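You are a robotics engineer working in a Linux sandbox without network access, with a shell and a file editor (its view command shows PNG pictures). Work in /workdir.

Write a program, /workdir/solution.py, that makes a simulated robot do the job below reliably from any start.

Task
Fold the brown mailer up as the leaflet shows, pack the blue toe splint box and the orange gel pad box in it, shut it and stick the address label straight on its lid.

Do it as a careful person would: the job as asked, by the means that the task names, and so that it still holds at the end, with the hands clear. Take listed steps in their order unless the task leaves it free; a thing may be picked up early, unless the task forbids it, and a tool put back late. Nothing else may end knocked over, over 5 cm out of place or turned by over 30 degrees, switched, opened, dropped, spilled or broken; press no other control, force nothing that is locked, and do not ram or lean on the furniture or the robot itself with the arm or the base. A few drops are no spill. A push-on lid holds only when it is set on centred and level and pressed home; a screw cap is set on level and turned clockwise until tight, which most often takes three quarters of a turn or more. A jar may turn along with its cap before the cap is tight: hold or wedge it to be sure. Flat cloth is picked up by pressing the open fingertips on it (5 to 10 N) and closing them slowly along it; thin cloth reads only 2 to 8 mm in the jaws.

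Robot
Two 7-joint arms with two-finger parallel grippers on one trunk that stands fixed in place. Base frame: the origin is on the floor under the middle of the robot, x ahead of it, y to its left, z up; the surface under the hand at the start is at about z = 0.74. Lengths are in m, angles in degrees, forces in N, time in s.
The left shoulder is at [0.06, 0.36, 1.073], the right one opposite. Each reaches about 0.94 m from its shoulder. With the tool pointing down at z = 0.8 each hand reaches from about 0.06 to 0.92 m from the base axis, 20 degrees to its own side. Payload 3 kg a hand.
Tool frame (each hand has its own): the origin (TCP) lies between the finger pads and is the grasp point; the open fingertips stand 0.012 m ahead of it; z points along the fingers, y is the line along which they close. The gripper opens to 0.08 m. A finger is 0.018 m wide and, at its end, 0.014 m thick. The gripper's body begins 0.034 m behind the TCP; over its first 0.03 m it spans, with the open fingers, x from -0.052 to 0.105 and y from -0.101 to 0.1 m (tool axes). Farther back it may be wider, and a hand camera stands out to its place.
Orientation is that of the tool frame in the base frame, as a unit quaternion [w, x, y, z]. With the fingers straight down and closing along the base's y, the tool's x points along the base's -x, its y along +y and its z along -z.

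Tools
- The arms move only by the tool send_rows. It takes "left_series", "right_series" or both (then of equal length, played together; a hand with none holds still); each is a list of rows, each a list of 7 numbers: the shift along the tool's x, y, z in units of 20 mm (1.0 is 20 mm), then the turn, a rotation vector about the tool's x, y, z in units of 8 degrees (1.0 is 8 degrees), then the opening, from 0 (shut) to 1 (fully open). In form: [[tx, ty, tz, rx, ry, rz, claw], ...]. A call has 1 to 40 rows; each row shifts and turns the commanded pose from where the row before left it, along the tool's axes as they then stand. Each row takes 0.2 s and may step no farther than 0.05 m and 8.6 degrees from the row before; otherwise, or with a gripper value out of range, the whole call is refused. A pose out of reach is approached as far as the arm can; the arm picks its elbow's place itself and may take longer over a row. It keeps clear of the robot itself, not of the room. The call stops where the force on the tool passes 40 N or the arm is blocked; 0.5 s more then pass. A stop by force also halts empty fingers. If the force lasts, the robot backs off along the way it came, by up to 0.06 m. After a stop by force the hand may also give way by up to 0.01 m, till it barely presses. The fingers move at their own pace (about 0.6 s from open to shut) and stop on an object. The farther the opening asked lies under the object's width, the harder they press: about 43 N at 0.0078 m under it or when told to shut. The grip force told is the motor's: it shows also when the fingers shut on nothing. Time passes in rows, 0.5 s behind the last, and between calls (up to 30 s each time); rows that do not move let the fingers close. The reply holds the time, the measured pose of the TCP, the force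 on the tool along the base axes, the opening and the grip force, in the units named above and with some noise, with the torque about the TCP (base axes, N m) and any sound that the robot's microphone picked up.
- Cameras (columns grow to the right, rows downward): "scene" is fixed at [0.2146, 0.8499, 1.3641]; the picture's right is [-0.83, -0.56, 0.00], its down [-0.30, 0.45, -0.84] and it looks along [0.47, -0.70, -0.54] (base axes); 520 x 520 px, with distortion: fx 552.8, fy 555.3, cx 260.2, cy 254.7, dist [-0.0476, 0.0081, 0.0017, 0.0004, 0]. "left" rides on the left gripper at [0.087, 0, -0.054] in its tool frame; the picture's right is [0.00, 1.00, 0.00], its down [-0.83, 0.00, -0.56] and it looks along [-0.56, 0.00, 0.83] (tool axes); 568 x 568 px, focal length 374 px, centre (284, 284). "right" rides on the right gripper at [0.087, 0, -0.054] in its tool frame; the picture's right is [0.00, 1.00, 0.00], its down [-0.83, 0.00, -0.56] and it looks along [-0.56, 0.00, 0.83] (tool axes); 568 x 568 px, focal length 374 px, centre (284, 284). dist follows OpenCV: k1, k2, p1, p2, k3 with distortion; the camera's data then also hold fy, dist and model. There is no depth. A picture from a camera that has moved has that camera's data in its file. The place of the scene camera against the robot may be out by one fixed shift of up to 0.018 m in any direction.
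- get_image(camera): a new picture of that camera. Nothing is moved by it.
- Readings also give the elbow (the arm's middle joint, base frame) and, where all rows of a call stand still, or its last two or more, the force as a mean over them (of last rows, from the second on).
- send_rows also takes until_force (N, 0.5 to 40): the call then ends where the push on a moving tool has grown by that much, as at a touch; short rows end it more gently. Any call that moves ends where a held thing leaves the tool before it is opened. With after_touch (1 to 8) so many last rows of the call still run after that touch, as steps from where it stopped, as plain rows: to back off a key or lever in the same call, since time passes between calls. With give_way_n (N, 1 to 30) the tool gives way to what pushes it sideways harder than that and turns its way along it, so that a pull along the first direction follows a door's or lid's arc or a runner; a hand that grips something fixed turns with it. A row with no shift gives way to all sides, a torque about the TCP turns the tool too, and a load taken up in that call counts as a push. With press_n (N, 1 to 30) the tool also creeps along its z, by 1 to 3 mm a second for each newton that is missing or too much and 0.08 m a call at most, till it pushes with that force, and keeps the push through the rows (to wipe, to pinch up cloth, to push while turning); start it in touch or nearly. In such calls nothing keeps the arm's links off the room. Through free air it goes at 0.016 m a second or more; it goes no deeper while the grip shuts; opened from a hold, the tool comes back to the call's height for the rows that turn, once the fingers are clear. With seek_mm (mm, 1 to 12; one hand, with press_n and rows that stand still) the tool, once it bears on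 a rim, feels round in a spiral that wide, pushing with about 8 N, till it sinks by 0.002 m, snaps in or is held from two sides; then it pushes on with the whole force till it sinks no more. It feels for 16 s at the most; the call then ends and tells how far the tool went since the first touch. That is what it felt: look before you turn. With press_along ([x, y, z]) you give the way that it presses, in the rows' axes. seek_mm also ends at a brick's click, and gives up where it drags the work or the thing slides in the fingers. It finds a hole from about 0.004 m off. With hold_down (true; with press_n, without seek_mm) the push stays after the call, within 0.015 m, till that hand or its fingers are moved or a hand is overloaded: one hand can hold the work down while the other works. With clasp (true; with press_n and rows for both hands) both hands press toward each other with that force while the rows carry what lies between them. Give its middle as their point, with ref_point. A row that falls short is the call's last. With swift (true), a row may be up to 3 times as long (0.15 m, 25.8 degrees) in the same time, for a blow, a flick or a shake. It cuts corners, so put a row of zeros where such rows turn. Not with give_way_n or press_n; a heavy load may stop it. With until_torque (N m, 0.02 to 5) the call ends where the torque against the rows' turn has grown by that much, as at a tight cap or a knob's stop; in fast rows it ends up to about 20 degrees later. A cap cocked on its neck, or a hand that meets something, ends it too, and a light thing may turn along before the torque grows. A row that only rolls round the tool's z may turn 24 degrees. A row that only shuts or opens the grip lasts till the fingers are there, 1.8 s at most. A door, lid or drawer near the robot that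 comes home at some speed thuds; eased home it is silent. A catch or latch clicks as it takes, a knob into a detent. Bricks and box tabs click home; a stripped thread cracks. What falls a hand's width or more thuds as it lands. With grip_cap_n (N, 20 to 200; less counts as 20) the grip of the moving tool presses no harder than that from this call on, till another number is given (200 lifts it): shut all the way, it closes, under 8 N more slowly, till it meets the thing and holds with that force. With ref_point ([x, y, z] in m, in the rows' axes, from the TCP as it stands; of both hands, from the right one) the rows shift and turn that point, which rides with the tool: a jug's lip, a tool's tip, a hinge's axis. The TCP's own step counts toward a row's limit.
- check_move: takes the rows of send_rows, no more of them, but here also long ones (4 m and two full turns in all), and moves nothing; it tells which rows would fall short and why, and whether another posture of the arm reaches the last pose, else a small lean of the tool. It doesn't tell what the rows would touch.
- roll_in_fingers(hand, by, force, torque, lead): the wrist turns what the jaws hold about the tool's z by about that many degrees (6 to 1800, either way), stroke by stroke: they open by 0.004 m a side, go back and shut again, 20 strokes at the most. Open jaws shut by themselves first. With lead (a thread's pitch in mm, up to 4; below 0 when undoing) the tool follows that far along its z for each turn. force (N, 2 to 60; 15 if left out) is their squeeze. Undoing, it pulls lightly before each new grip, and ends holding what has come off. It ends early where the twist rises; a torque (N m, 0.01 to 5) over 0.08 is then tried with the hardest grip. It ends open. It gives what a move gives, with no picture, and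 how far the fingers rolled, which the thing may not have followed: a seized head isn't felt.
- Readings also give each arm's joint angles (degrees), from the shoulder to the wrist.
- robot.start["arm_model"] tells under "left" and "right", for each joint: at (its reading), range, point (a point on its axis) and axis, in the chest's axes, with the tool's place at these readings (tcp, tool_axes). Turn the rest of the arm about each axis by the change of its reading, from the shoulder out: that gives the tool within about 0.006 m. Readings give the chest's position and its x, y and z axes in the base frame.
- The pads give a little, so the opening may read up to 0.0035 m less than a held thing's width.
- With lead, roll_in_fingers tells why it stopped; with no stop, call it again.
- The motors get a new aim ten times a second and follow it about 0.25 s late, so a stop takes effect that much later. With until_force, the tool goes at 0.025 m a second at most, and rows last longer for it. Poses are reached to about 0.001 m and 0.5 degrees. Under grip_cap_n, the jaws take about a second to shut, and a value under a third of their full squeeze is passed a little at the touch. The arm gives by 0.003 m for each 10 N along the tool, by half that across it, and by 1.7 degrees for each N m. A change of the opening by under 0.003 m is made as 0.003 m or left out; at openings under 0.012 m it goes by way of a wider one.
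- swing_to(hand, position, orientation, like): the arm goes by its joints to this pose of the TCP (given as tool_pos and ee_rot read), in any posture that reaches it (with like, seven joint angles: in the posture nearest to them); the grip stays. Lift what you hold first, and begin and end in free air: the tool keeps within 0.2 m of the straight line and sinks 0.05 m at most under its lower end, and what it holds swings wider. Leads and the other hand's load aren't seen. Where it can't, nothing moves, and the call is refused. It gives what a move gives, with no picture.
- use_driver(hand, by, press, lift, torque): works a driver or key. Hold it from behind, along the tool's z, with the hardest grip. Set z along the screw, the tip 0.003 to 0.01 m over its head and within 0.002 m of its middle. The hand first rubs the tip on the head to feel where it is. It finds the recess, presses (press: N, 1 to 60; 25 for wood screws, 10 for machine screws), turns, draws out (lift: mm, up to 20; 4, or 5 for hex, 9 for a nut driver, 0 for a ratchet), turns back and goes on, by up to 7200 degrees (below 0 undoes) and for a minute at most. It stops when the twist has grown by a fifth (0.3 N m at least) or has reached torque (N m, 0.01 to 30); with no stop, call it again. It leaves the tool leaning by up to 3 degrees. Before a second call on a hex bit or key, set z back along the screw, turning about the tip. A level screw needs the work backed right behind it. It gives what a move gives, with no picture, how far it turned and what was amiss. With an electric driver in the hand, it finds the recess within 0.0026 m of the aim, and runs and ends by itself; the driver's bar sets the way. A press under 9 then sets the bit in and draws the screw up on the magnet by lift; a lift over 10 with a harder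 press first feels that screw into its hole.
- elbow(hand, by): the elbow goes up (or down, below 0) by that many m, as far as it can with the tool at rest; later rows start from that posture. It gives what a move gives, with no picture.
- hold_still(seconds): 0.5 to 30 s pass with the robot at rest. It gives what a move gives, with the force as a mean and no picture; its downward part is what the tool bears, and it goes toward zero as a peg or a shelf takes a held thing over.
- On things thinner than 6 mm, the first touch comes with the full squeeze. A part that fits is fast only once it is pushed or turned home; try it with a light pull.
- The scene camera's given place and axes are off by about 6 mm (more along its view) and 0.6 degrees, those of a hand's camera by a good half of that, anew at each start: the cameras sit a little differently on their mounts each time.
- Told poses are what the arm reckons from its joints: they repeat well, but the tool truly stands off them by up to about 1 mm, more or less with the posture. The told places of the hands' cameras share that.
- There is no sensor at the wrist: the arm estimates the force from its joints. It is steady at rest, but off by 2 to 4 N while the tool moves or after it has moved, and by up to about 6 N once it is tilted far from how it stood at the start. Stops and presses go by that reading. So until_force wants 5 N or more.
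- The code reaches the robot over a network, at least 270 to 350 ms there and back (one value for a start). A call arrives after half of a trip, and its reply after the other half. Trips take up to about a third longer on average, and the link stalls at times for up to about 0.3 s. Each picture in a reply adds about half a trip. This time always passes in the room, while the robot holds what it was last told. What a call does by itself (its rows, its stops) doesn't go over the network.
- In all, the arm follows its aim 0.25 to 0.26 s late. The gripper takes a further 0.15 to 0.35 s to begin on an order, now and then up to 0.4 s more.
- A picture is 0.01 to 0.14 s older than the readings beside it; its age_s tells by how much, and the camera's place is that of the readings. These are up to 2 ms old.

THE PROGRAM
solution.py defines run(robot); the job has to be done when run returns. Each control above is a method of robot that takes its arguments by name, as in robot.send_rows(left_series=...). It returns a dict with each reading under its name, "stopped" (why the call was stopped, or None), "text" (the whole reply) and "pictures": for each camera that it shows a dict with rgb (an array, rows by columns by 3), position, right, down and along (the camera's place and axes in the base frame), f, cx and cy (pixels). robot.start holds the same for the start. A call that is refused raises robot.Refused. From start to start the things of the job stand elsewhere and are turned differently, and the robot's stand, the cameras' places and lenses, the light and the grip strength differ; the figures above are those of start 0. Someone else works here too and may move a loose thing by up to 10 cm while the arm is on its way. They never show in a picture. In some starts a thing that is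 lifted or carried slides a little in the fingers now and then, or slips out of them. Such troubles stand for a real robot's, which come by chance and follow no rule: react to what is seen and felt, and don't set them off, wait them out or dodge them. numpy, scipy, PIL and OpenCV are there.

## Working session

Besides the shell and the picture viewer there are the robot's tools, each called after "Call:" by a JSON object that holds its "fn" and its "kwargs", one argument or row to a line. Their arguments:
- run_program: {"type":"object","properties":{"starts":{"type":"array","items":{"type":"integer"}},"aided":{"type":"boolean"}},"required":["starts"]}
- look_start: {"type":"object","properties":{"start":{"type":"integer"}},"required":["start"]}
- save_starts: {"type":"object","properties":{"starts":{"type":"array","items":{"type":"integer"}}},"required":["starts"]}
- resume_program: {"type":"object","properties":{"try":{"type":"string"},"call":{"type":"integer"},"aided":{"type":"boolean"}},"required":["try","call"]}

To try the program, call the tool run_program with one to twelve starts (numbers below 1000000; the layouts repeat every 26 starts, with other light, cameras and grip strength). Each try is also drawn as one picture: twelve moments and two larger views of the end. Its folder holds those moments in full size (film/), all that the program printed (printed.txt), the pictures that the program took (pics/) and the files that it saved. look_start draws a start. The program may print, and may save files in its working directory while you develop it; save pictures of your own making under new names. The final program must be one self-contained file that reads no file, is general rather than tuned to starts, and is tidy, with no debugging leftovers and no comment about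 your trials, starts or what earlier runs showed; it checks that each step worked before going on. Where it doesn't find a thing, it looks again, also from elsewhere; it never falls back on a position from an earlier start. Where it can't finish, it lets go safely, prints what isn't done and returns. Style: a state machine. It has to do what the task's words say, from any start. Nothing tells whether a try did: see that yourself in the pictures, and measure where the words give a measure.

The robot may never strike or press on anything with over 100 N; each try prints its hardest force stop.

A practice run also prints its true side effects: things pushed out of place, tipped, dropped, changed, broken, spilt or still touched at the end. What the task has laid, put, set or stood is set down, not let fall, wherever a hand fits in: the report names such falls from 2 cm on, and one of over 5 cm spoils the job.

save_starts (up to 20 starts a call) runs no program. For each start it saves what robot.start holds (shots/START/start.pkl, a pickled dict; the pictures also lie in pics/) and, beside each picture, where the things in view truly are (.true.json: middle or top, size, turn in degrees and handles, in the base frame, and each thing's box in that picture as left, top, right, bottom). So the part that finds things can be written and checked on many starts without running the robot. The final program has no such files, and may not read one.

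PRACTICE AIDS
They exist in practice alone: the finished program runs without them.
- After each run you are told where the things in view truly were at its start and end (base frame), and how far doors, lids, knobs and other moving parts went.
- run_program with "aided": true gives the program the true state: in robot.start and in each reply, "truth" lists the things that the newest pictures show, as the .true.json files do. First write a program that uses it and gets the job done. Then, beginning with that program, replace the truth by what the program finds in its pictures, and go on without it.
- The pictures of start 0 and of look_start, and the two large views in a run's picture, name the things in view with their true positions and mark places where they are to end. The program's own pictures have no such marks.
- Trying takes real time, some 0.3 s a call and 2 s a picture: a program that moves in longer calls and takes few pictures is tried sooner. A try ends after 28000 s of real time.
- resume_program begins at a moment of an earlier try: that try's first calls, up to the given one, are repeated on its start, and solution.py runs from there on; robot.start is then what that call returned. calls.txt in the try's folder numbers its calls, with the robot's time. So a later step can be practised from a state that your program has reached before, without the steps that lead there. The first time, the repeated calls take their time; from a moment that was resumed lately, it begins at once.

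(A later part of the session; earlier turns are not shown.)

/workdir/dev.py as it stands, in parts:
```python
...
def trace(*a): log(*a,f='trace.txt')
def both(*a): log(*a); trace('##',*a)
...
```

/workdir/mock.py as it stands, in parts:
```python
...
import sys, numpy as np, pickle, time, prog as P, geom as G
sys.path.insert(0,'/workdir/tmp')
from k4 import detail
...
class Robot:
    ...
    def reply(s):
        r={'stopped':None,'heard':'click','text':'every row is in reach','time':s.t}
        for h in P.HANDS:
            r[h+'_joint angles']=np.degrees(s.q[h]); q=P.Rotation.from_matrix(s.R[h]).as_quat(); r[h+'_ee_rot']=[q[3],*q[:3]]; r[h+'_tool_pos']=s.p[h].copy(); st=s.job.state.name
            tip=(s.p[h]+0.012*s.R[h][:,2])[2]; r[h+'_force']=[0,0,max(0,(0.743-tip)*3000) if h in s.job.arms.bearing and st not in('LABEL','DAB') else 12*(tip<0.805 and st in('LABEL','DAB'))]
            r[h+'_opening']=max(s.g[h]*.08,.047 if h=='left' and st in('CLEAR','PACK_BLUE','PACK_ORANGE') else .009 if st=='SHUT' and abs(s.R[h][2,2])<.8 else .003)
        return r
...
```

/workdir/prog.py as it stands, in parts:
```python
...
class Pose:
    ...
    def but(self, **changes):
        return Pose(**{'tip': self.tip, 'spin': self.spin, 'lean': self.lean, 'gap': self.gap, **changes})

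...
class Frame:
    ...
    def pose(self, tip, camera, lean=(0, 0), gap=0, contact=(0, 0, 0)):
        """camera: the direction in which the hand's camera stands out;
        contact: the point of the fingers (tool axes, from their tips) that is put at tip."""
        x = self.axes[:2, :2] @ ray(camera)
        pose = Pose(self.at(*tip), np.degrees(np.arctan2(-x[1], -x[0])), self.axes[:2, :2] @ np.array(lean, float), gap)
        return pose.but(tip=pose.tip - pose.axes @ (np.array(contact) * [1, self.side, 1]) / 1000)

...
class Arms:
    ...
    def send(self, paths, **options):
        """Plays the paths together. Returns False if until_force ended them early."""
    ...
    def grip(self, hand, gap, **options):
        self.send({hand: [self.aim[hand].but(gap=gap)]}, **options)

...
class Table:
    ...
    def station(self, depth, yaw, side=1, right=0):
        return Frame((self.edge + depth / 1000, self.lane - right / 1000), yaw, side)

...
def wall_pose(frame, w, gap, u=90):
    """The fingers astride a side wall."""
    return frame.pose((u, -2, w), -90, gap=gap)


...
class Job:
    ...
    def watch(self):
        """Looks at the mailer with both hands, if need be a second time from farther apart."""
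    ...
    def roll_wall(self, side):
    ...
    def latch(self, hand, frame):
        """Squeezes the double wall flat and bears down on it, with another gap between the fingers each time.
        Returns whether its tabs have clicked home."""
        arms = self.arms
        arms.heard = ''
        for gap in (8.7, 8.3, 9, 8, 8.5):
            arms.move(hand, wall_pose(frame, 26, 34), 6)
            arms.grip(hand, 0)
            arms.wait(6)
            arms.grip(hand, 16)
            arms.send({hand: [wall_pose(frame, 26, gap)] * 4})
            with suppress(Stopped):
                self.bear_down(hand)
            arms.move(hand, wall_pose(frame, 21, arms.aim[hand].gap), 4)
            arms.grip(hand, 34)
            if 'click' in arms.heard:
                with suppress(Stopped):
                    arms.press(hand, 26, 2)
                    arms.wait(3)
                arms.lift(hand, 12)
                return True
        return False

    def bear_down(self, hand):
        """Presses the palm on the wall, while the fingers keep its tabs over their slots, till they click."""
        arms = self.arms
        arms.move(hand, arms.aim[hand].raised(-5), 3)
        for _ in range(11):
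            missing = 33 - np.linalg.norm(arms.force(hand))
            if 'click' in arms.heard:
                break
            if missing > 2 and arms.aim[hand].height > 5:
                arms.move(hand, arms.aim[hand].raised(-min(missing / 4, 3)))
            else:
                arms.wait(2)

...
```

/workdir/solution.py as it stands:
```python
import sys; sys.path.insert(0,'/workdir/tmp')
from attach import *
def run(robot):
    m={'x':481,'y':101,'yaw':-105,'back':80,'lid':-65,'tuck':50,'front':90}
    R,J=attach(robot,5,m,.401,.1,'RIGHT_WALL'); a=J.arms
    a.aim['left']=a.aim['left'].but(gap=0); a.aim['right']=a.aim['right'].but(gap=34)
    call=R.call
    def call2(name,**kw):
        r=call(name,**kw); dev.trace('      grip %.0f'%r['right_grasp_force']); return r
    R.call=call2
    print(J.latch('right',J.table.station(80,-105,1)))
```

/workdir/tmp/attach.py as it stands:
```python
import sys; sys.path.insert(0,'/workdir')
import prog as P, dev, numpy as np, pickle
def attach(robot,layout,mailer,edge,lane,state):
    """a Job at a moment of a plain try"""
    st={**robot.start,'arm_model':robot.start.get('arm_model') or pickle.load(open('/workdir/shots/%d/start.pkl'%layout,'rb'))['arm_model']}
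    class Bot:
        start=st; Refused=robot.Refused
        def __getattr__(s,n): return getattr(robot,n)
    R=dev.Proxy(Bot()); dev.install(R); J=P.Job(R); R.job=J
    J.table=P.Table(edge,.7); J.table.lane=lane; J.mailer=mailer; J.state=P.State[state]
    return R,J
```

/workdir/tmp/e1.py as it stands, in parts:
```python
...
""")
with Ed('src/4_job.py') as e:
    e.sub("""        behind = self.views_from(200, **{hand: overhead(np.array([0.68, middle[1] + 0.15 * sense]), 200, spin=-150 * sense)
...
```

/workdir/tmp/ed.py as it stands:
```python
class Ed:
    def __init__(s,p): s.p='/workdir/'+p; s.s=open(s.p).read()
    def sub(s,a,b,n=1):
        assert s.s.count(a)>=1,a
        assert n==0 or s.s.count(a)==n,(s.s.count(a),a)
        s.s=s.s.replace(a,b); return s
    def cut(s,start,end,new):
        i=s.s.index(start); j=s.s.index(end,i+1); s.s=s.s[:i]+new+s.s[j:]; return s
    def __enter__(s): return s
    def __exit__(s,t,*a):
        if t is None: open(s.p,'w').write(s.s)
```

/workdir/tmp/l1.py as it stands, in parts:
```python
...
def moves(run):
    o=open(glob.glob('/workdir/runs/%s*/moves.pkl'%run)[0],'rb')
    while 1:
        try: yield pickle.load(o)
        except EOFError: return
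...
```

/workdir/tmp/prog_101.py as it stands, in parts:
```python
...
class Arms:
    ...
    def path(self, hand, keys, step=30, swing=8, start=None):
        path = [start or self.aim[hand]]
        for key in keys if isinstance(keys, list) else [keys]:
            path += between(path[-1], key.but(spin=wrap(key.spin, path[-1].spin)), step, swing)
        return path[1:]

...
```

```bash
cd /workdir && cat runs/103_start20285/trace.txt | cut -c1-200; sed -n 250,300p runs/101_start20285/calls.txt | cut -c1-120; cat runs/101_start20285/printed.txt
```

```text
 608.2  R1 (93 -2 25) F(-3 -2 2) g34.2 J73,34,-27,125,33,28,35 front=90 back=81 Rfear=89 Rbear=89 Router=89 Rtop=67 Rinner=98 Lfear=86 Lbear=76 M(481 101 -105 t0)
      grip 1
 609.7  R1 (91 -2 25) F(-4 -1 1) g9.2 Rinner=112 M(480 100 -105 t0)
      grip 27
 616.5 wait R0 (91 -2 25) F(-4 -0 1) g9.0 back=82
      grip 27
 619.1  R1 (90 -2 25) F(-2 1 1) g16.4 Rtop=64 M(480 101 -105 t0)
      grip 1
 621.3  R4 (90 -2 25) F(-1 1 1) g9.0 Rinner=116
      grip 27
 622.5  R2 (90 -2 24) F(-3 -1 9) g9.0 M(481 101 -105 t0)
      grip 28
 623.6  R1 (90 -2 24) F(-0 -3 17) g9.0
      grip 27
 624.6  R1 (90 -1 24) F(2 -4 24) g9.0
      grip 27
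 625.6  R1 (90 -1 24) F(4 -5 29) g9.0
      grip 27
 626.7  R1 (90 -1 24) F(2 -4 31) g9.0
      grip 26
 629.5 wait R0 (89 -1 24) F(2 -4 30) g9.0 Rtop=66 Rinner=114 M(481 102 -105 t0)
      grip 27
 630.5  R1 (89 -1 23) F(3 -4 31) g9.0
      grip 27
 633.4 wait R0 (89 -1 23) F(2 -4 30) g9.2
      grip 27
 635.0  R1 (90 -1 20) F(0 -1 4) g9.4 Rtop=69 Rinner=111
##   635 TEXT stopped in row 1 (right hand): the force on the tool passed its limit at 50 N (the readings are from after the stop); the commanded pose is now the measured one
      grip 2
 637.5  R1 (90 -2 20) F(-1 0 1) g9.4 lid=-65 Rwing=87 M(480 101 -105 t0)
      grip 2
 639.0  R1 (90 -2 21) F(-0 -1 2) g34.4 Rtop=62 Rinner=102
      grip 1
 640.0  R1 (91 -2 26) F(-1 -1 -1) g34.4 Rtop=60 M(481 101 -105 t0)
      grip 0
 641.6  R1 (91 -2 26) F(-3 -1 -0) g8.8 Rinner=119 M(480 100 -105 t0)
      grip 27
 648.5 wait M(480 101 -105 t0)
      grip 27
 650.2  R1 (90 -2 25) F(-1 -1 0) g16.2 Rinner=115
      grip 0
 652.2  R4 (91 -2 25) F(-2 -1 -0) g9.0 Rinner=119
      grip 3
 653.5  R2 (90 -2 22) F(-2 -0 4) g9.2 Rtop=62
      grip 2
 654.5  R1 (90 -2 20) F(1 -1 8) g9.4 Rtop=66 Rinner=114
      grip 3
 655.5  R1 (90 -2 20) F(2 -3 13) g9.6 Rtop=69 Rinner=111
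      grip 4
 656.5  R1 (90 -1 20) F(3 -4 20) g10.0 Rtop=71 Rinner=108
      grip 5
 657.6  R1 (89 -1 19) F(5 -5 26) g10.4 Rtop=76 Rinner=104 M(481 101 -105 t0)
      grip 6
 658.6  R1 (89 -1 19) F(5 -6 30) g10.6 Rtop=80 Rinner=99
##   659 TEXT heard: click, click
      grip 6
 660.2  R4 (91 -2 20) F(-2 1 -1) g9.6 back=88 Rtop=82 M(480 100 -105 t0)
      grip 3
 661.7  R1 (91 -2 21) F(1 1 0) g33.6 M(481 101 -105 t0)
      grip 0
 663.5  R5 (89 -1 18) F(3 -3 18) g33.6 Rtop=86 Rinner=94
      grip 0
 664.7  R2 (89 -1 17) F(5 -5 23) g33.6 Rtop=89 Rinner=91
      grip 0
 665.8  R1 (89 -1 17) F(6 -5 26) g33.6 M(481 102 -105 t0)
      grip 0
 669.6 wait R0 (88 -1 17) F(5 -4 26) g33.6
      grip 0
 670.8  R2 (91 -2 18) F(-0 1 2) g33.6 M(481 101 -105 t0)
      grip 0
250 596.0 s send_rows
251 597.3 s send_rows
252 601.3 s send_rows
253 603.4 s send_rows
254 607.2 s send_rows
255 608.2 s send_rows
256 609.6 s send_rows
257 616.5 s hold_still
258 618.2 s send_rows
259 620.5 s send_rows
260 621.7 s send_rows
261 622.7 s send_rows
262 623.8 s send_rows
263 624.8 s send_rows
264 625.8 s send_rows
265 626.8 s send_rows
266 629.7 s hold_still
267 630.7 s send_rows
268 633.5 s hold_still
269 635.1 s send_rows
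270 636.6 s send_rows
271 638.6 s send_rows
272 640.1 s send_rows
273 642.1 s send_rows
274 644.3 s send_rows
275 646.4 s send_rows
276 648.4 s send_rows
277 650.6 s swing_to
278 654.3 s swing_to
279 654.7 s get_image
280 655.2 s get_image
281 657.4 s swing_to
282 660.2 s swing_to
283 661.9 s send_rows
284 662.2 s get_image
285 664.2 s send_rows
286 666.1 s send_rows
287 667.3 s send_rows
288 670.9 s swing_to
289 672.5 s send_rows
290 675.2 s send_rows
291 676.5 s send_rows
292 680.5 s send_rows
293 682.5 s send_rows
294 685.3 s send_rows
295 686.3 s send_rows
296 688.4 s send_rows
297 689.8 s send_rows
298 691.8 s send_rows
299 693.5 s send_rows
300 695.5 s send_rows
Could not roll the right wall in: a hand was stopped: stopped in row 1 (right hand): the force on the tool passed its limit at 49 N (t.
Could not roll the right wall in: a hand was stopped: stopped in row 10 (right hand): the force on the tool passed its limit at 46 N (.
Could not roll the right wall in: a hand was stopped: stopped in row 10 (right hand): the force on the tool passed its limit at 48 N (.
Could not roll the right wall in: a hand was stopped: stopped in row 10 (right hand): the force on the tool passed its limit at 46 N (.
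Not done: roll the right wall in; roll the left wall in; pack the toe splint box; pack the gel pad box; shut the lid; lay the label on the lid; press the label down.
```

```bash
cd /workdir && cat src/2_vision.py | sed -n 1,420p
```

```text
# ---------------------------------------------------------------- models of the things

CARD = 3.0


def mailer_panels():
    """The flat blank. name: (parent, a point on the hinge, direction away from the hinge, outline)."""
    panels = {
        'base': (None, None, None, oblong(-93.2, 93.2, -56.5, 56.5)),
        'front': ('base', (0, -56.5), (0, -1),
                  [(-90, -56.5), (-90, -116.6), (-11, -116.6), (0, -106), (11, -116.6), (90, -116.6), (90, -56.5)]),
        'back': ('base', (0, 56.5), (0, 1), oblong(-90, 90, 56.5, 117.9)),
        'lid': ('back', (0, 117.9), (0, 1), oblong(-82, 82, 117.9, 227)),
        'tuck': ('lid', (0, 227), (0, 1), [(-77, 227), (77, 227), (77, 263), (71.3, 275.5), (59, 281.7),
                                           (-59, 281.7), (-71.3, 275.5), (-77, 263)])}
    ear = [(89.9, 59), (138, 59), (142, 62.5), (142, 99.2), (116, 113.5), (89.9, 114.5)]
    wing = [(82, 120), (92, 122), (104, 129), (115, 140), (126, 155), (133.3, 166), (133.3, 202.2), (82, 220.7)]
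    inner = [(161.1, 53.3), (219.7, 50.4), (221.7, 38), (221.7, 22), (219.7, 18)]
    for side in (1, -1):
        for name, parent, hinge, outline in (
                ('front ear', 'front', 89.9, [(u, -v) for u, v in ear]),
                ('back ear', 'back', 89.9, ear),
                ('wing', 'lid', 82, wing),
                ('outer', 'base', 93.2, oblong(93.2, 154.3, -57.5, 57.5)),
                ('top', ('outer', side), 154.3, oblong(154.3, 161.1, -54, 54)),
                ('inner', ('top', side), 161.1, inner + [(u, -v) for u, v in inner[::-1]])):
            panels[name, side] = parent, (side * hinge, 0), (side, 0), [(side * u, v) for u, v in outline]
    return panels


class Shape:
    """Hinged flat panels that reach from low to high. A state of it is a dict with x, y (mm),
    yaw and the angle of each panel that is not flat."""

    def __init__(self, panels, low, high, spacing):
        self.panels, self.low, self.high = panels, low, high
        rim = []
        for index, panel in enumerate(panels.values()):
            outline = np.array(panel[3], float)
            following = np.roll(outline, -1, 0)
            sense = np.sign((outline[:, 0] * following[:, 1] - outline[:, 1] * following[:, 0]).sum())
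            for a, b in zip(outline, following):
                length = np.linalg.norm(b - a)
                along, count = (b - a) / length, max(1, int(length / spacing))
                rim += [(index, *(a + (b - a) * k), *along, sense * along[1], -sense * along[0])
                        for k in (np.arange(count) + 0.5) / count]
        rim = np.array(rim)
        self.owner, self.rim, self.along, self.out = rim[:, 0].astype(int), rim[:, 1:3], rim[:, 3:5], rim[:, 5:7]

    def frames(self, state):
        placed = {None: (turn([0, 0, state['yaw']]), np.array([state['x'], state['y'], TABLE * 1000]))}
        for name, (parent, hinge, away, _) in self.panels.items():
            axes, origin = placed[parent]
            if state.get(name):
                fold = turn(np.array([away[1], -away[0], 0]) * state[name])
                pivot = np.array([*hinge, (self.low + self.high) / 2])
                axes, origin = axes @ fold, origin + axes @ (pivot - fold @ pivot)
            placed[name] = axes, origin
        return [np.array([placed[name][i] for name in self.panels]) / 1000 for i in (0, 1)]

    @staticmethod
    def place(frames, owner, uv, w):
        return np.einsum('nij,nj->ni', frames[0][owner], np.c_[uv, np.broadcast_to(w, len(uv))]) + frames[1][owner]

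    def solids(self, state):
        frames = self.frames(state)
        return [np.vstack([self.place(frames, [i] * len(panel[3]), panel[3], w) for w in (self.low, self.high)])
                for i, panel in enumerate(self.panels.values())]

    def footprint(self, state):
        return self.place(self.frames(state), self.owner, self.rim, 0)

    def contour(self, view, state):
        """The rim points that lie on the silhouette: their indices, heights, pixels and outward normals."""
        frames = self.frames(state)

        def pixels(uv, w=(self.low + self.high) / 2):
            return view.pixel(self.place(frames, self.owner, uv, w))
        middle = pixels(self.rim)
        normal = (pixels(self.rim + self.along) - middle)[:, ::-1] * [1, -1]
        normal /= np.linalg.norm(normal, axis=1)[:, None] + 1e-9
        normal *= np.sign(((pixels(self.rim + self.out) - middle) * normal).sum(1))[:, None]
        low, high = pixels(self.rim, self.low), pixels(self.rim, self.high)
        top = ((high - low) * normal).sum(1) > 0
        edge, body = np.where(top[:, None], high, low), view.paint(self.solids(state))
        keep = np.flatnonzero((sample(body, edge + 2.5 * normal) + sample(body, edge + 6 * normal) < 0.01)
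                              & (sample(view.free, edge) > 0.99))
        return keep, np.where(top, self.high, self.low)[keep], edge[keep], normal[keep]


def slab(length, width, low, high):
    return Shape({'body': (None, None, None, oblong(-length / 2, length / 2, -width / 2, width / 2))}, low, high, 4)


def frame_of(state, side=1):
    return Frame((state['x'] / 1000, state['y'] / 1000), state['yaw'], side)


def state_of(frame):
    return {'x': frame.centre[0] * 1000, 'y': frame.centre[1] * 1000, 'yaw': frame.yaw}


def apart(a, b):
    return np.hypot(a['x'] - b['x'], a['y'] - b['y'])


MAILER = Shape(mailer_panels(), 0, CARD, 6)
GOODS = {'blue': (105, 48, 18), 'orange': (85, 50, 17)}
# The sign of a box's warmth, its least size, and the share of it that still counts at the box's edge.
TINTS = {'blue': (-1, 0.1, 0.1), 'orange': (1, 0.27, 0.3)}
FEEDER_SIZE = (118, 107, 75)
FEEDER = slab(*FEEDER_SIZE[:2], 0, FEEDER_SIZE[2])
LABEL_SIZE, LABEL_HEIGHT = (60, 80), 75
LABEL_OUT = 48              # from the middle of the feeder's body to that of the label
LABEL_GRIP = 28             # from the middle of the label to where it is pinched
ROUGH = {'x': 30, 'y': 30, 'yaw': 20}


# ---------------------------------------------------------------- vision

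def sample(image, pixels, order=1):
    return map_coordinates(image, [pixels[..., 1] - 0.5, pixels[..., 0] - 0.5], order=order, cval=0)


def closed(mask, size):
    return cv2.morphologyEx(np.float32(mask), cv2.MORPH_CLOSE, np.ones((size, size)))


class View:
    """A picture of a hand's camera, as brightness and warmth against the colour of the table."""

    def __init__(self, eyes, hand, picture, solids):
        self.eyes, self.hand = eyes, hand
        self.eye = np.array(picture['position'])
        self.axes = np.array([picture[key] for key in ('right', 'down', 'along')]).T
        self.focal, self.centre = picture['f'], np.array([picture['cx'], picture['cy']])
        self.size = picture['rgb'].shape[:2]
        self.free = 1 - cv2.dilate(self.paint(solids), np.ones((11, 11)))       # not hidden by a hand
        self.free[:4] = self.free[-4:] = self.free[:, :4] = self.free[:, -4:] = 0
        rgb = cv2.GaussianBlur(np.float32(picture['rgb']), (0, 0), 0.8)
        if hand not in eyes.white:
            eyes.white[hand] = self.table_colour(rgb)
        rgb /= eyes.white[hand]
        self.light = rgb.mean(2)
        self.warm = (rgb[..., 0] - rgb[..., 2]) / (3 * self.light + 0.05)
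        self.brown = np.clip(np.minimum(self.warm / 0.15, (0.4 - self.warm) / 0.1), 0, 1)

    def table_colour(self, rgb):
        x, y = np.meshgrid(np.arange(0.5, 0.8, 0.004), np.arange(-0.55, 0.55, 0.004))
        pixels = self.pixel(np.c_[x.ravel(), y.ravel(), np.full(x.size, TABLE)])
        column, row = pixels[sample(self.free, pixels, 0) > 0].astype(int).T
        colours = rgb[row, column]
        return np.median(colours[(np.ptp(colours, axis=1) < 0.25 * colours.max(1)) & (colours.max(1) > 80)], 0)

    def camera(self):
        """Place and axes of the camera, with the error of its mount taken out."""
        mount = self.eyes.mount[self.hand]
        axes = self.axes @ turn(mount[3:])
        return self.eye + axes @ mount[:3] / 1000, axes

    def pixel(self, points):
        eye, axes = self.camera()
        local = (points - eye) @ axes
        return self.centre + self.focal * local[..., :2] / np.maximum(local[..., 2:], 1e-3)

    def ground(self, pixels, height):
        eye, axes = self.camera()
        rays = np.c_[(pixels - self.centre) / self.focal, np.ones(len(pixels))] @ axes.T
        return eye + rays * ((TABLE + height / 1000 - eye[2]) / np.minimum(rays[:, 2], -1e-3))[:, None]

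    def paint(self, solids):
        """The silhouette of convex solids, each given by its corners and cut off just before the lens."""
        image = np.zeros(self.size, np.uint8)
        for corners in solids:
            depth = (corners - self.eye) @ self.axes[:, 2] - 0.02
            ahead, behind = np.flatnonzero(depth > 0), np.flatnonzero(depth <= 0)
            cuts = [corners[i] + (corners[j] - corners[i]) * depth[i] / (depth[i] - depth[j])
                    for i in ahead for j in behind]
            if len(ahead):
                outline = np.int32(np.clip(self.pixel(np.vstack([corners[ahead], *cuts])) - 0.5, -2e4, 2e4) * 8)
                cv2.fillConvexPoly(image, cv2.convexHull(outline), 1, shift=3)
        return np.float32(image)


class Eyes:
    def __init__(self, arms):
        self.arms = arms
        self.mount = {hand: np.zeros(6) for hand in HANDS}      # shift (mm) and turn (degrees) of each camera
        self.white = {}

    def views(self, hands=HANDS):
        return [View(self, hand, self.arms.robot.get_image(camera=hand)['pictures'][hand],
                     [solid for other in HANDS for solid in self.hand_solids(other, other != hand)]) for hand in hands]

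    def hand_solids(self, hand, whole):
        half = self.arms.opening(hand) / 2
        boxes = [((-11, 11), (s * (half - 2), s * (half + thick)), z)
                 for s in (1, -1) for thick, z in ((17, (-7, 14)), (28, (-36, -7)))]
        if whole:
            boxes += [((-33, 33), (-104, 104), (-150, -33)), ((-56, 116), (-20, 20), (-100, -42)),
                      ((-58, 58), (-58, 58), (-350, -105))]
        pose = self.arms.measured(hand)
        return [pose.points(list(itertools.product(*box))) for box in boxes]


def find_steps(view, mask, pixels, normals, reach):
    """How far along each normal the mask steps down, and whether it does so at all."""
    offsets = np.arange(-reach - 5, reach + 5.1, 0.5)
    line = pixels[:, None] + offsets[:, None] * normals[:, None]
    total, seen = np.cumsum(sample(mask, line), 1), sample(view.free, line, 0)
    i, n = np.arange(10, len(offsets) - 10), np.arange(len(pixels))
    step = (2 * total[:, i] - total[:, i - 10] - total[:, i + 10]) / 10 * seen[:, i - 10] * seen[:, i + 10]
    best = (step * (1 - 0.3 * abs(offsets[i]) / reach)).argmax(1)
    k = i[best]
    inside, outside = (total[n, k - 6] - total[n, k - 10]) / 4, (total[n, k + 10] - total[n, k + 6]) / 4
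    level = ((total[n, k + 6] - total[n, k - 6]) / 12 - outside) / np.maximum(inside - outside, 0.1)
    return offsets[k] + 0.25 + 6 * (level - 0.5), step[n, best] > 0.5


def fit(shape, views, masks, state, spread, reaches, mounts=None):
    """Fits the silhouette to the masks by the entries of state that spread names (with how far each may be
    out), and by the cameras' mounts if given. Returns the state and the share of the contour that fits."""
    keys, hands = list(spread), list(mounts or ())
    prior = np.r_[[state.get(key, 0.0) for key in keys], np.zeros(6 * len(hands))]
    sigma = np.r_[list(spread.values()), [3, 3, 4, 0.35, 0.35, 0.35] * len(hands)]

    def unpack(values):
        for i, hand in enumerate(hands):
            mounts[hand] = values[len(keys) + 6 * i:][:6].copy()
        return {**state, **dict(zip(keys, values))}

    def misfit(values):
        frames = shape.frames(unpack(values))
        return np.concatenate([(view.pixel(shape.place(frames, shape.owner[i], shape.rim[i], w)) * normals).sum(1)
                               - goal for view, i, w, normals, goal in matches])

    def cost(values):
        error, scale = misfit(values), reach / 4
        return np.r_[np.sign(error) * scale * np.sqrt(np.log1p((error / scale) ** 2)), (values - prior) / sigma]
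    values = prior
    for reach in reaches:
        matches, count = [], 0
        for view, mask in zip(views, masks):
            i, w, pixels, normals = shape.contour(view, unpack(values))
            offset, good = find_steps(view, mask, pixels, normals, reach)
            matches.append((view, i[good], w[good], normals[good], ((pixels * normals).sum(1) + offset)[good]))
            count += len(i)
        solution = least_squares(lambda z: cost(prior + sigma * z), (values - prior) / sigma, max_nfev=12)
        values = prior + sigma * solution.x
    return unpack(values), (abs(misfit(values)) < 2.5).sum() / max(count, 30)


def search(shape, views, masks, state, reach, turns, step):
    """The place within reach and turns of state where the mask lies just inside the contour and not outside it."""
    grid = np.arange(-reach, reach + 1, step)
    shifts = np.array([(x, y, 0) for x in grid for y in grid])[:, None] / 1000
    yaws = np.arange(-turns, turns + 1, 6)
    frames = shape.frames(state)
    centre, some = frames[1][0], np.arange(0, len(shape.rim), 1 + len(shape.rim) // 200)
    inner, outer = (shape.place(frames, shape.owner[some], shape.rim[some] + d * shape.out[some], shape.high)
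                    for d in (-step, step))
    score = np.zeros((len(yaws), len(shifts)))
    for view, mask in zip(views, masks):
        vote = (cv2.GaussianBlur(mask, (0, 0), 3) - 0.5) * view.free
        hulls = [cv2.convexHull(np.float32(view.pixel(solid))) for solid in shape.solids(state)]
        clear = [all(cv2.pointPolygonTest(hull, pixel, False) < 0 for hull in hulls)
                 for pixel in view.pixel(outer).tolist()]
        points, sign = np.vstack([inner[clear], outer[clear]]), np.repeat([1, -1], sum(clear))
        for j, yaw in enumerate(yaws):
            score[j] += sample(vote, view.pixel(centre + (points - centre) @ turn([0, 0, yaw]).T + shifts), 0) @ sign
    j, i = np.unravel_index(score.argmax(), score.shape)
    x, y, _ = (centre + shifts[i, 0]) * 1000
    return {**state, 'x': x, 'y': y, 'yaw': state['yaw'] + yaws[j]}


def settle(views, state, before):
    """Changes the mailer's place, and the hinges that have been folded from their angles before,
    while its silhouette comes to cover more brown. A fold may have sprung back or failed altogether."""
    votes = [(view.brown - 0.5) * view.free for view in views]
    best = -np.inf

    def attempt(changes, gain):
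        nonlocal state, best
        solids = MAILER.solids({**state, **changes})
        cover = sum(float((view.paint(solids) * vote).sum()) for view, vote in zip(views, votes))
        if cover > best + gain:
            state, best = {**state, **changes}, cover

    def refine(keys, steps):
        for step, key, sense in itertools.product(steps, keys, (1, -1)):
            attempt({key: state[key] + sense * step / (3 if key == 'yaw' else 1)}, 15)
    meant = state
    attempt({}, 0)
    refine(ROUGH, (12, 6, 3))
    for hinges, share in itertools.product([before, *zip(before)], (0, 0.2, 0.4, 0.6, 1)):
        attempt({key: before[key] + share * (meant[key] - before[key]) for key in hinges}, 100)
    refine([*ROUGH, *before], (12, 12, 6, 6, 3))
    return state


def track_mailer(views, state, fresh):
    """The mailer at its last state, near it or, given more than two views, anywhere; None if it isn't seen.
    fresh holds the angles expected of the hinges that have been folded since."""
    before, state = {key: state.get(key, 0) for key in fresh}, {**state, **fresh}
    masks = [view.brown for view in views]
    spread = {**dict.fromkeys(state, 4), **ROUGH, **dict.fromkeys(fresh, 20)}
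    best, best_share = None, 0.55
    for reach, turns in [(0, 0), (132, 42)] + [(264, 180)] * (len(views) > 2):
        start = search(MAILER, views, masks, state, reach, turns, 12) if reach else state
        found, share = fit(MAILER, views, masks, settle(views, start, before), spread, (16, 8, 5))
        if share > best_share + 0.1 * (reach > 0):
            best, best_share = found, share
        if best_share > 0.75:
            break
    return best


def table_edge(views, axis, across, along):
    """The first of the places across at which a line (x or y constant, by axis) runs along a step in colour."""
    grid = np.broadcast_arrays(across[:, None], along)
    points = np.stack([grid[axis], grid[1 - axis], np.full(grid[0].shape, TABLE)], -1)
    steps, seen = 0, 0
    for view in views:
        pixels = view.pixel(points)
        usable = sample(view.free * (1 - cv2.dilate(np.float32(view.warm > 0.08), np.ones((9, 9)))), pixels, 0)
        usable = usable[4:] * usable[:-4]
        colour = np.log(sample(view.light, pixels) + 0.05), 5 * sample(view.warm, pixels)
        steps = steps + (np.minimum(np.hypot(*(c[4:] - c[:-4] for c in colour)) / 0.12, 1) * usable).sum(1)
        seen = seen + usable.sum(1)
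    score = steps / (seen + 20)
    strong = np.flatnonzero(score > max(0.4, 0.6 * score.max()))
    return across[2 + strong[0] + score[strong[0]:][:5].argmax()] if len(strong) else None


def patches(views, masks, height, area, bounds):
    """States at the middles of the patches of the masks that are about area (cm2) large, the likeliest first."""
    found = []
    for view, mask in zip(views, masks):
        solid = cv2.morphologyEx(np.uint8(mask * view.free), cv2.MORPH_OPEN, np.ones((3, 3)))
        for outline in cv2.findContours(np.uint8(closed(solid, 7)), cv2.RETR_EXTERNAL, cv2.CHAIN_APPROX_SIMPLE)[0]:
            hull = cv2.convexHull(np.float32(view.ground(outline[:, 0] + 0.5, height)[:, :2]))
            x, y = cv2.minAreaRect(hull)[0]
            off = abs(np.log(cv2.contourArea(hull) * 1e4 / area + 1e-9))
            if off < 1.1 and bounds[0] < x < bounds[1] and bounds[2] < y < bounds[3]:
                found.append((off + 3 * np.hypot(x - view.eye[0], y - view.eye[1]), x * 1000, y * 1000))
    return [{'x': x, 'y': y, 'yaw': 0} for _, x, y in sorted(found)[:4]]


def find_good(views, name, bounds, under=0):
    """The blue or the orange box, by its colour and the white band on its top; under: the height it lies at."""
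    length, width, height = GOODS[name]
    box = slab(length, width, under, under + height)
    sense, least, faintest = TINTS[name]
    tints = [sense * view.warm for view in views]
    best, best_share = None, 0.3
    for state in patches(views, [tint > least for tint in tints], box.high, 42, bounds):
        frame, near, masks = frame_of(state), [], []
        disc, ring = (np.array([frame.at(*r * ray(a), box.high) for a in range(0, 360, 10) for r in radii])
                      for radii in ((6, 12, 18, 24), (70, 85)))
        for view, tint in zip(views, tints):
            around = view.pixel(ring)
            around = around[sample(view.free, around, 0) > 0]
            level = np.percentile(sample(tint, view.pixel(disc)), 90)
            if len(around) > 12 and level > least + 0.03:
                floor, light = (np.median(sample(image, around)) for image in (tint, view.light))
                colour = np.clip(((tint - floor) / max(level - floor, 0.05) - faintest) / 0.15, 0, 1)
                white = np.clip((view.light / light - 1.12) / 0.2, 0, 1) * (abs(view.warm) < 0.11)
                near.append(view)
                masks.append(closed(np.maximum(colour, white), 7))
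        if near:
            state, share = fit(box, near, masks, search(box, near, masks, state, 20, 90, 4), ROUGH, (10, 6, 4))
            if share > best_share:
                best, best_share = state, share
    return best


def lies_at(view, name, state):
    """Whether a close view shows the colour of a box inside its outline at state, and none of it round about."""
    length, width, height = GOODS[name]
    sense, least, _ = TINTS[name]
    tinted = (sense * view.warm > least) * view.free
    near, wide = (view.paint(slab(length + more, width + more, 0, height).solids(state)) for more in (12, 70))
    return (tinted * near).sum() > 0.12 * near.sum() and (tinted * (wide - near)).sum() < 0.02 * near.sum()


def middle_of(views, name, spot):
    """The point at which two views agree about the middle of a box near spot, however it stands, or None."""
    sense, least, _ = TINTS[name]
    sights = []
    for view in views:
        pixels = np.argwhere((sense * view.warm > least + 0.08) * view.free)[:, ::-1] + 0.5
        pixels = pixels[np.linalg.norm(view.ground(pixels, 40) - spot, axis=1) < 0.14]
        if len(pixels) < 200:
            return None
        sights.append(view.ground(pixels.mean(0, keepdims=True), np.arange(80)))
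    return np.mean(sights, 0)[np.linalg.norm(sights[0] - sights[1], axis=1).argmin()]


def find_feeder(views, bounds):
    """The dark body of the feeder, turned so that its label sticks out toward -v."""
    masks = [np.float32(np.clip((0.8 - view.light) / 0.3, 0, 1) * (abs(view.warm) < 0.1)) for view in views]
    for state in patches(views, [mask > 0.7 for mask in masks], 45, 200, bounds):
        state, _ = fit(FEEDER, views, masks, search(FEEDER, views, masks, state, 32, 45, 8), ROUGH, (16, 8))

        def paleness(yaw):
            frame = frame_of({**state, 'yaw': yaw})
            front = np.array([frame.at(u, v, LABEL_HEIGHT) for u in range(-20, 21, 5) for v in range(-50, -14, 5)])
            return sum(sample(view.light * view.free, view.pixel(front)).sum() for view in views)
        yaw = wrap(max(state['yaw'] + 90 * np.arange(4), key=paleness))
        state, share = fit(FEEDER, views, masks, {**state, 'yaw': yaw}, ROUGH, (12, 6))
        if share > 0.3:
            return state
    return None


def find_label(views, feeder):
    """The label on the feeder, by its edges against the dark body."""
    frame = frame_of(feeder)
    masks = [closed(np.clip((view.light - 0.5) / 0.45, 0, 1), 5) for view in views]
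```

```bash
cd /workdir && cp tmp/prog_101.py solution.py && ls runs/*/moves.pkl | wc -l && cat > tmp/gripstat.py <<'E'
import pickle,glob,numpy as np,os
def load(f):
    with open(f,'rb') as o:
        while True:
            try: yield pickle.load(o)
            except EOFError: return
for f in sorted(glob.glob('/workdir/runs/*/moves.pkl')):
    M=list(load(f))
    for i,(n,kw,r) in enumerate(M):
        if n!='send_rows': continue
        for h in ('left','right'):
            s=kw.get(h+'_series')
            if s and len(s)==4 and all(7.9<x[6]*80<9.1 for x in s) and i and abs(M[i-1][2][h+'_opening']*1000-16)<1.5:
                g=s[0][6]*80; out=[];click=None;stop=False;F=0
                for j,(n2,k2,r2) in enumerate(M[i+1:i+16]):
                    s2=k2.get(h+'_series')
                    if s2 and s2[-1][6]*80>12: break
                    F=max(F,np.linalg.norm(r2[h+'_force']))
                    if r2.get('stopped'): stop=True
                    if 'click' in str(r2.get('heard','')) and click is None: click=(j,r2[h+'_grasp_force'],np.linalg.norm(r2[h+'_force']))
                print(os.path.basename(os.path.dirname(f)),h[0],'ask %.1f open %.1f grip %.0f shut-open %.1f shutgrip %.0f'%(g,r[h+'_opening']*1000,r[h+'_grasp_force'],M[i-2][2][h+'_opening']*1000,M[i-2][2][h+'_grasp_force']),'click',click and '%d g%.0f F%.0f'%click,'STOP' if stop else '','Fmax %.0f'%F)
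E
python3 tmp/gripstat.py | tail -120
```

```text
57
081_start0 r ask 9.0 open 9.2 grip 3 shut-open 8.9 shutgrip 43 click 7 g8 F31 STOP Fmax 32
081_start0 l ask 9.0 open 9.2 grip 5 shut-open 9.2 shutgrip 43 click 0 g5 F7  Fmax 19
082_start1 r ask 9.0 open 9.4 grip 5 shut-open 8.6 shutgrip 36 click None STOP Fmax 33
082_start1 r ask 8.5 open 9.0 grip 4 shut-open 8.6 shutgrip 35 click 7 g8 F33  Fmax 33
082_start1 l ask 9.0 open 10.1 grip 5 shut-open 9.4 shutgrip 35 click 0 g4 F2 STOP Fmax 5
082_start2 r ask 9.0 open 8.6 grip 42 shut-open 8.6 shutgrip 42 click None  Fmax 33
082_start2 r ask 8.5 open 9.2 grip 5 shut-open 8.8 shutgrip 42 click 9 g8 F31  Fmax 32
082_start2 l ask 9.0 open 10.3 grip 6 shut-open 9.2 shutgrip 42 click 2 g4 F10  Fmax 10
082_start3 r ask 9.0 open 9.6 grip 5 shut-open 8.9 shutgrip 33 click None STOP Fmax 34
082_start3 r ask 8.5 open 9.4 grip 3 shut-open 8.9 shutgrip 33 click 7 g8 F32  Fmax 32
082_start3 l ask 9.0 open 9.8 grip 4 shut-open 9.4 shutgrip 33 click 4 g3 F22  Fmax 22
082_start4 r ask 9.0 open 9.5 grip 4 shut-open 8.9 shutgrip 30 click None  Fmax 33
082_start4 r ask 8.5 open 9.1 grip 3 shut-open 8.9 shutgrip 30 click 6 g8 F31  Fmax 31
082_start4 l ask 9.0 open 9.7 grip 3 shut-open 9.3 shutgrip 30 click 0 g2 F3  Fmax 3
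083_start0 r ask 8.7 open 9.2 grip 5 shut-open 8.9 shutgrip 43 click 8 g8 F31  Fmax 33
083_start0 l ask 8.7 open 9.6 grip 4 shut-open 9.2 shutgrip 44 click 0 g4 F5  Fmax 5
083_start1 r ask 8.7 open 9.4 grip 2 shut-open 9.0 shutgrip 35 click 6 g7 F30  Fmax 30
083_start1 l ask 8.7 open 9.7 grip 3 shut-open 9.4 shutgrip 35 click 0 g3 F4  Fmax 4
083_start10 r ask 8.7 open 9.1 grip 5 shut-open 8.9 shutgrip 40 click 8 g7 F30  Fmax 32
083_start10 l ask 8.7 open 9.6 grip 4 shut-open 9.1 shutgrip 40 click 0 g4 F6  Fmax 6
083_start11 r ask 8.7 open 9.5 grip 4 shut-open 8.9 shutgrip 32 click 7 g7 F30  Fmax 32
083_start11 l ask 8.7 open 9.5 grip 3 shut-open 9.4 shutgrip 32 click 0 g3 F3  Fmax 3
083_start12 r ask 8.7 open 9.2 grip 2 shut-open 9.1 shutgrip 35 click 6 g6 F29  Fmax 31
083_start12 l ask 8.7 open 9.7 grip 3 shut-open 9.4 shutgrip 35 click 0 g3 F4  Fmax 4
083_start2 r ask 8.7 open 9.2 grip 4 shut-open 9.0 shutgrip 42 click 7 g8 F31  Fmax 32
083_start2 l ask 8.7 open 9.5 grip 4 shut-open 9.2 shutgrip 42 click 0 g5 F8  Fmax 8
083_start4 r ask 8.7 open 9.1 grip 30 shut-open 9.1 shutgrip 30 click None STOP Fmax 32
083_start4 r ask 8.3 open 8.9 grip 18 shut-open 8.9 shutgrip 30 click None  Fmax 24
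083_start4 r ask 9.0 open 9.3 grip 4 shut-open 8.7 shutgrip 30 click 7 g7 F29 STOP Fmax 29
083_start4 l ask 8.7 open 9.5 grip 3 shut-open 9.3 shutgrip 30 click 0 g3 F4  Fmax 4
083_start5 r ask 8.7 open 9.2 grip 3 shut-open 8.9 shutgrip 34 click 8 g7 F30  Fmax 32
083_start5 l ask 8.7 open 9.5 grip 3 shut-open 9.2 shutgrip 34 click 0 g4 F4  Fmax 4
083_start6 r ask 8.7 open 9.3 grip 4 shut-open 8.7 shutgrip 40 click 8 g8 F30  Fmax 32
083_start6 l ask 8.7 open 9.6 grip 4 shut-open 9.3 shutgrip 40 click 0 g4 F7  Fmax 8
083_start7 r ask 8.7 open 9.0 grip 23 shut-open 9.2 shutgrip 23 click 8 g5 F31  Fmax 31
083_start7 l ask 8.7 open 14.5 grip 18 shut-open 17.2 shutgrip 23 click None  Fmax 34
083_start7 l ask 8.3 open 9.5 grip 14 shut-open 9.5 shutgrip 23 click 0 g14 F14  Fmax 14
083_start8 r ask 8.7 open 9.0 grip 3 shut-open 9.0 shutgrip 41 click 8 g8 F31  Fmax 31
083_start8 l ask 8.7 open 9.7 grip 4 shut-open 9.4 shutgrip 41 click 0 g4 F5  Fmax 5
083_start9 r ask 8.7 open 9.0 grip 4 shut-open 8.8 shutgrip 40 click 8 g8 F31  Fmax 32
083_start9 l ask 8.7 open 9.7 grip 4 shut-open 9.2 shutgrip 40 click 0 g4 F7  Fmax 7
084_start4 r ask 8.7 open 9.1 grip 30 shut-open 9.1 shutgrip 30 click 11 g6 F22  Fmax 33
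085_start26 r ask 8.7 open 9.1 grip 3 shut-open 8.8 shutgrip 30 click 6 g6 F30  Fmax 30
085_start28 r ask 8.7 open 9.4 grip 2 shut-open 8.8 shutgrip 22 click 5 g6 F30  Fmax 30
085_start30 r ask 8.7 open 9.3 grip 2 shut-open 9.0 shutgrip 24 click 6 g5 F29  Fmax 29
085_start31 r ask 8.7 open 9.3 grip 3 shut-open 9.0 shutgrip 27 click None  Fmax 34
085_start31 r ask 8.3 open 9.3 grip 2 shut-open 9.0 shutgrip 27 click 6 g7 F31  Fmax 31
085_start31 l ask 8.7 open 9.6 grip 3 shut-open 9.3 shutgrip 27 click 0 g3 F7  Fmax 7
085_start32 r ask 8.7 open 9.5 grip 3 shut-open 9.2 shutgrip 36 click 4 g6 F27  Fmax 27
085_start34 r ask 8.7 open 9.2 grip 2 shut-open 9.0 shutgrip 27 click None  Fmax 33
085_start34 r ask 8.3 open 9.2 grip 2 shut-open 8.8 shutgrip 27 click 6 g6 F31  Fmax 31
085_start34 l ask 8.7 open 9.7 grip 2 shut-open 9.5 shutgrip 28 click 0 g2 F3  Fmax 3
085_start35 l ask 8.7 open 10.4 grip 4 shut-open 9.2 shutgrip 26 click None  Fmax 33
085_start35 l ask 9.0 open 9.4 grip 26 shut-open 9.2 shutgrip 26 click 3 g26 F31  Fmax 31
085_start37 r ask 8.7 open 9.2 grip 2 shut-open 9.0 shutgrip 24 click 5 g11 F29  Fmax 29
100_start4 r ask 8.7 open 9.1 grip 1 shut-open 9.1 shutgrip 30 click 6 g6 F29  Fmax 29
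100_start4 l ask 8.7 open 9.5 grip 3 shut-open 9.3 shutgrip 30 click 0 g4 F4  Fmax 4
100_start9 r ask 8.7 open 9.5 grip 5 shut-open 8.8 shutgrip 40 click 8 g9 F31  Fmax 33
100_start9 l ask 8.7 open 9.5 grip 4 shut-open 9.2 shutgrip 40 click 0 g4 F7  Fmax 7
103_start20285 r ask 8.7 open 9.0 grip 27 shut-open 9.0 shutgrip 27 click None STOP Fmax 31
103_start20285 r ask 8.3 open 9.0 grip 3 shut-open 8.8 shutgrip 27 click 5 g6 F30  Fmax 30
```

```bash
cd /workdir && cat > tmp/e_lat.py <<'E'
import sys; sys.path.insert(0,'/workdir/tmp')
from ed import Ed
with Ed('src/4_job.py') as e:
    e.sub("""            arms.grip(hand, 16)
            arms.send({hand: [wall_pose(frame, 26, gap)] * 4})
""","""            self.enclose(hand, wall_pose(frame, 26, gap))
""")
    e.sub('''    def bear_down(self, hand):
''','''    def enclose(self, hand, pose):
        """Closes the fingers round the wall, loosely enough for them to slide down it."""
        for more in (0, 0.2, 0.4):
            self.arms.grip(hand, 16)
            self.arms.send({hand: [pose.but(gap=pose.gap + more)] * 4})
            if self.arms.reply[hand + '_grasp_force'] < 12:
                return

    def bear_down(self, hand):
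''')
E
python3 tmp/e_lat.py && cat src/*.py > prog.py && cat > solution.py <<'E'
import sys; sys.path.insert(0,'/workdir/tmp')
from attach import *
def run(robot):
    m={'x':481,'y':101,'yaw':-105,'back':80,'lid':-65,'tuck':50,'front':90}
    R,J=attach(robot,5,m,.401,.1,'RIGHT_WALL'); a=J.arms
    a.aim['left']=a.aim['left'].but(gap=0); a.aim['right']=a.aim['right'].but(gap=34)
    call=R.call
    def call2(name,**kw):
        r=call(name,**kw); dev.trace('      grip %.0f'%r['right_grasp_force']); return r
    R.call=call2
    print(J.latch('right',J.table.station(80,-105,1)))
E
```

```text
(no output)
```

Call:
{"fn": "resume_program", "kwargs": {
  "try": "101_start20285",
  "call": 254,
  "aided": true
}}

```text
start 20285: the program ran to its end; ended at 644 s after 19 calls; force stops 0; side effects: parcel front is still touched; picture: runs/104_start20285/film.png
truly, at the start (base frame, m): brown mailer middle [0.534, 0.105, 0.741], turned -126.0 degrees; blue toe splint box middle [0.542, 0.38, 0.749], turned -178.0 degrees; brown mailer inside top [0.537, 0.103, 0.743], turned -126.0 degrees; orange gel pad box middle [0.688, 0.383, 0.748], turned -164.0 degrees; address label middle [0.567, -0.317, 0.815], turned -54.0 degrees; brown mailer left front ear middle [0.532, 0.248, 0.741], turned to -0.0 degrees (shut 90.0, open 0.0); brown mailer front wall middle [0.464, 0.156, 0.741], turned to 0.0 degrees (shut 90.0, open 0.0); brown mailer left outer wall middle [0.607, 0.206, 0.741], turned to -0.0 degrees (shut 90.0, open 0.0); brown mailer left wall top middle [0.626, 0.233, 0.741], turned to 0.0 degrees (shut 90.0, open 0.0); brown mailer left inner wall middle [0.646, 0.26, 0.741], turned to 0.0 degrees (shut 90.0, open 0.0); brown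 mailer right lid wing middle [0.613, -0.081, 0.741], turned to 0.0 degrees (shut 90.0, open 0.0); brown mailer right back ear middle [0.536, -0.038, 0.741], turned to 0.0 degrees (shut 90.0, open 0.0); label feeder middle [0.602, -0.292, 0.777], turned -54.0 degrees; brown mailer lid middle [0.674, 0.004, 0.741], turned to -0.0 degrees (shut 90.0, open 0.0); brown mailer tuck flap middle [0.74, -0.044, 0.741], turned to -0.0 degrees (shut 90.0, open 0.0); brown mailer right front ear middle [0.397, 0.062, 0.741], turned to -0.0 degrees (shut 90.0, open 0.0)
truly, at the end (base frame, m): brown mailer middle [0.481, 0.102, 0.742], turned -105.0 degrees; orange gel pad box middle [0.694, 0.422, 0.748], turned -164.0 degrees; address label middle [0.567, -0.317, 0.815], turned -54.0 degrees; brown mailer right outer wall middle [0.457, 0.011, 0.773], turned to 89.5 degrees (shut 90.0, open 0.0); brown mailer right inner wall middle [0.459, 0.018, 0.773], turned to 91.2 degrees (shut 90.0, open 0.0); brown mailer right front ear middle [0.428, 0.023, 0.771], turned to 89.5 degrees (shut 90.0, open 0.0); brown mailer right wall top middle [0.458, 0.015, 0.803], turned to 88.1 degrees (shut 90.0, open 0.0); brown mailer right back ear middle [0.49, 0.006, 0.772], turned to 89.5 degrees (shut 90.0, open 0.0); brown mailer left front ear middle [0.474, 0.198, 0.771], turned to 86.4 degrees (shut 90.0, open 0.0); brown mailer front wall middle [0.426, 0.116, 0.772], turned to 89.8 degrees (shut 90.0, open 0.0); brown mailer left outer wall middle [0.512, 0.222, 0.742], turned to 0.4 degrees (shut 90.0, open 0.0); brown mailer left back ear middle [0.538, 0.186, 0.772], turned to 76.2 degrees (shut 90.0, open 0.0); brown mailer back wall middle [0.537, 0.087, 0.772], turned to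 87.9 degrees (shut 90.0, open 0.0); brown mailer right lid wing middle [0.558, -0.004, 0.845], turned to 86.8 degrees (shut 90.0, open 0.0); brown mailer left inner wall middle [0.53, 0.287, 0.743], turned to -0.0 degrees (shut 90.0, open 0.0); brown mailer lid middle [0.587, 0.074, 0.824], turned to -64.8 degrees (shut 90.0, open 0.0)
truly, parts that move: brown mailer left front ear turns from 90 (shut) to 0 (open) degrees: -0 at the start, -0 to 86.4 on the way, 86.4 at the end; brown mailer front wall turns from 90 (shut) to 0 (open) degrees: 0 at the start, 0 to 89.9 on the way, 89.8 at the end; brown mailer left outer wall turns from 90 (shut) to 0 (open) degrees: -0 at the start, -0 to 0.4 on the way, 0.4 at the end; brown mailer left wall top turns from 90 (shut) to 0 (open) degrees: 0 at the start, 0 to 0.1 on the way, 0.1 at the end; brown mailer left inner wall turns from 90 (shut) to 0 (open) degrees: 0 at the start, 0 to 0 on the way, -0 at the end; brown mailer right lid wing turns from 90 (shut) to 0 (open) degrees: 0 at the start, 0 to 86.9 on the way, 86.8 at the end; brown mailer right back ear turns from 90 (shut) to 0 (open) degrees: 0 at the start, 0 to 90.1 on the way, 89.5 at the end; brown mailer lid turns from 90 (shut) to 0 (open) degrees: -0 at the start, -64.8 to -0 on the way, -64.8 at the end
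True
```

```bash
cd /workdir && cut -c1-160 runs/104_start20285/trace.txt | head -20; cat > solution.py <<'E'
import sys; sys.path.insert(0,'/workdir/tmp')
from attach import *
def run(robot):
    m={'x':483,'y':102,'yaw':-105,'back':80,'lid':-65,'tuck':50,'front':85}
    for s in (1,-1): m.update({('wing',s):86,('front ear',s):86,('back ear',s):80})
    R,J=attach(robot,5,m,.400,.1,'RIGHT_WALL'); a=J.arms
    J.table.things={'blue':{'x':542,'y':480,'yaw':0},'orange':{'x':694,'y':422,'yaw':-164},'feeder':{'x':604,'y':-291,'yaw':-54}}
    J.folding={(p,1):90 for p in ('outer','top','inner')}
    J.watch()
    dev.both(J.mailer)
    J.roll_wall(1)
    print('ok')
E
```

```text
 608.2  R1 (93 -2 25) F(-3 -2 2) g34.2 J73,34,-27,125,33,28,35 front=90 back=81 Rfear=89 Rbear=89 Rwing=87 Router=89 Rtop=67 Rinner=98 Lfear=86 Lbear=76 M(481 1
      grip 1
 609.7  R1 (91 -2 25) F(-4 -1 1) g9.2 Rinner=112 M(480 100 -105 t0)
      grip 27
 616.5 wait R0 (91 -2 25) F(-4 -0 1) g9.0 back=82
      grip 27
 619.1  R1 (90 -2 25) F(-2 1 1) g16.4 Rtop=64 M(480 101 -105 t0)
      grip 1
 621.3  R4 (90 -2 25) F(-1 1 1) g9.0 Rinner=116
      grip 27
 623.0  R1 (91 -2 25) F(-2 0 1) g16.4 Rtop=62 Rinner=114
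      grip 1
 625.1  R4 (90 -2 25) F(-2 0 1) g9.2 Rinner=117
      grip 2
 626.3  R2 (90 -1 22) F(-4 -1 3) g9.4
      grip 2
 627.3  R1 (90 -1 20) F(-4 -2 6) g9.2 Rtop=66 Rinner=114
      grip 2
 628.4  R1 (90 -1 20) F(-1 -3 13) g9.2 Rtop=68 Rinner=112 M(481 101 -105 t0)
      grip 2
```

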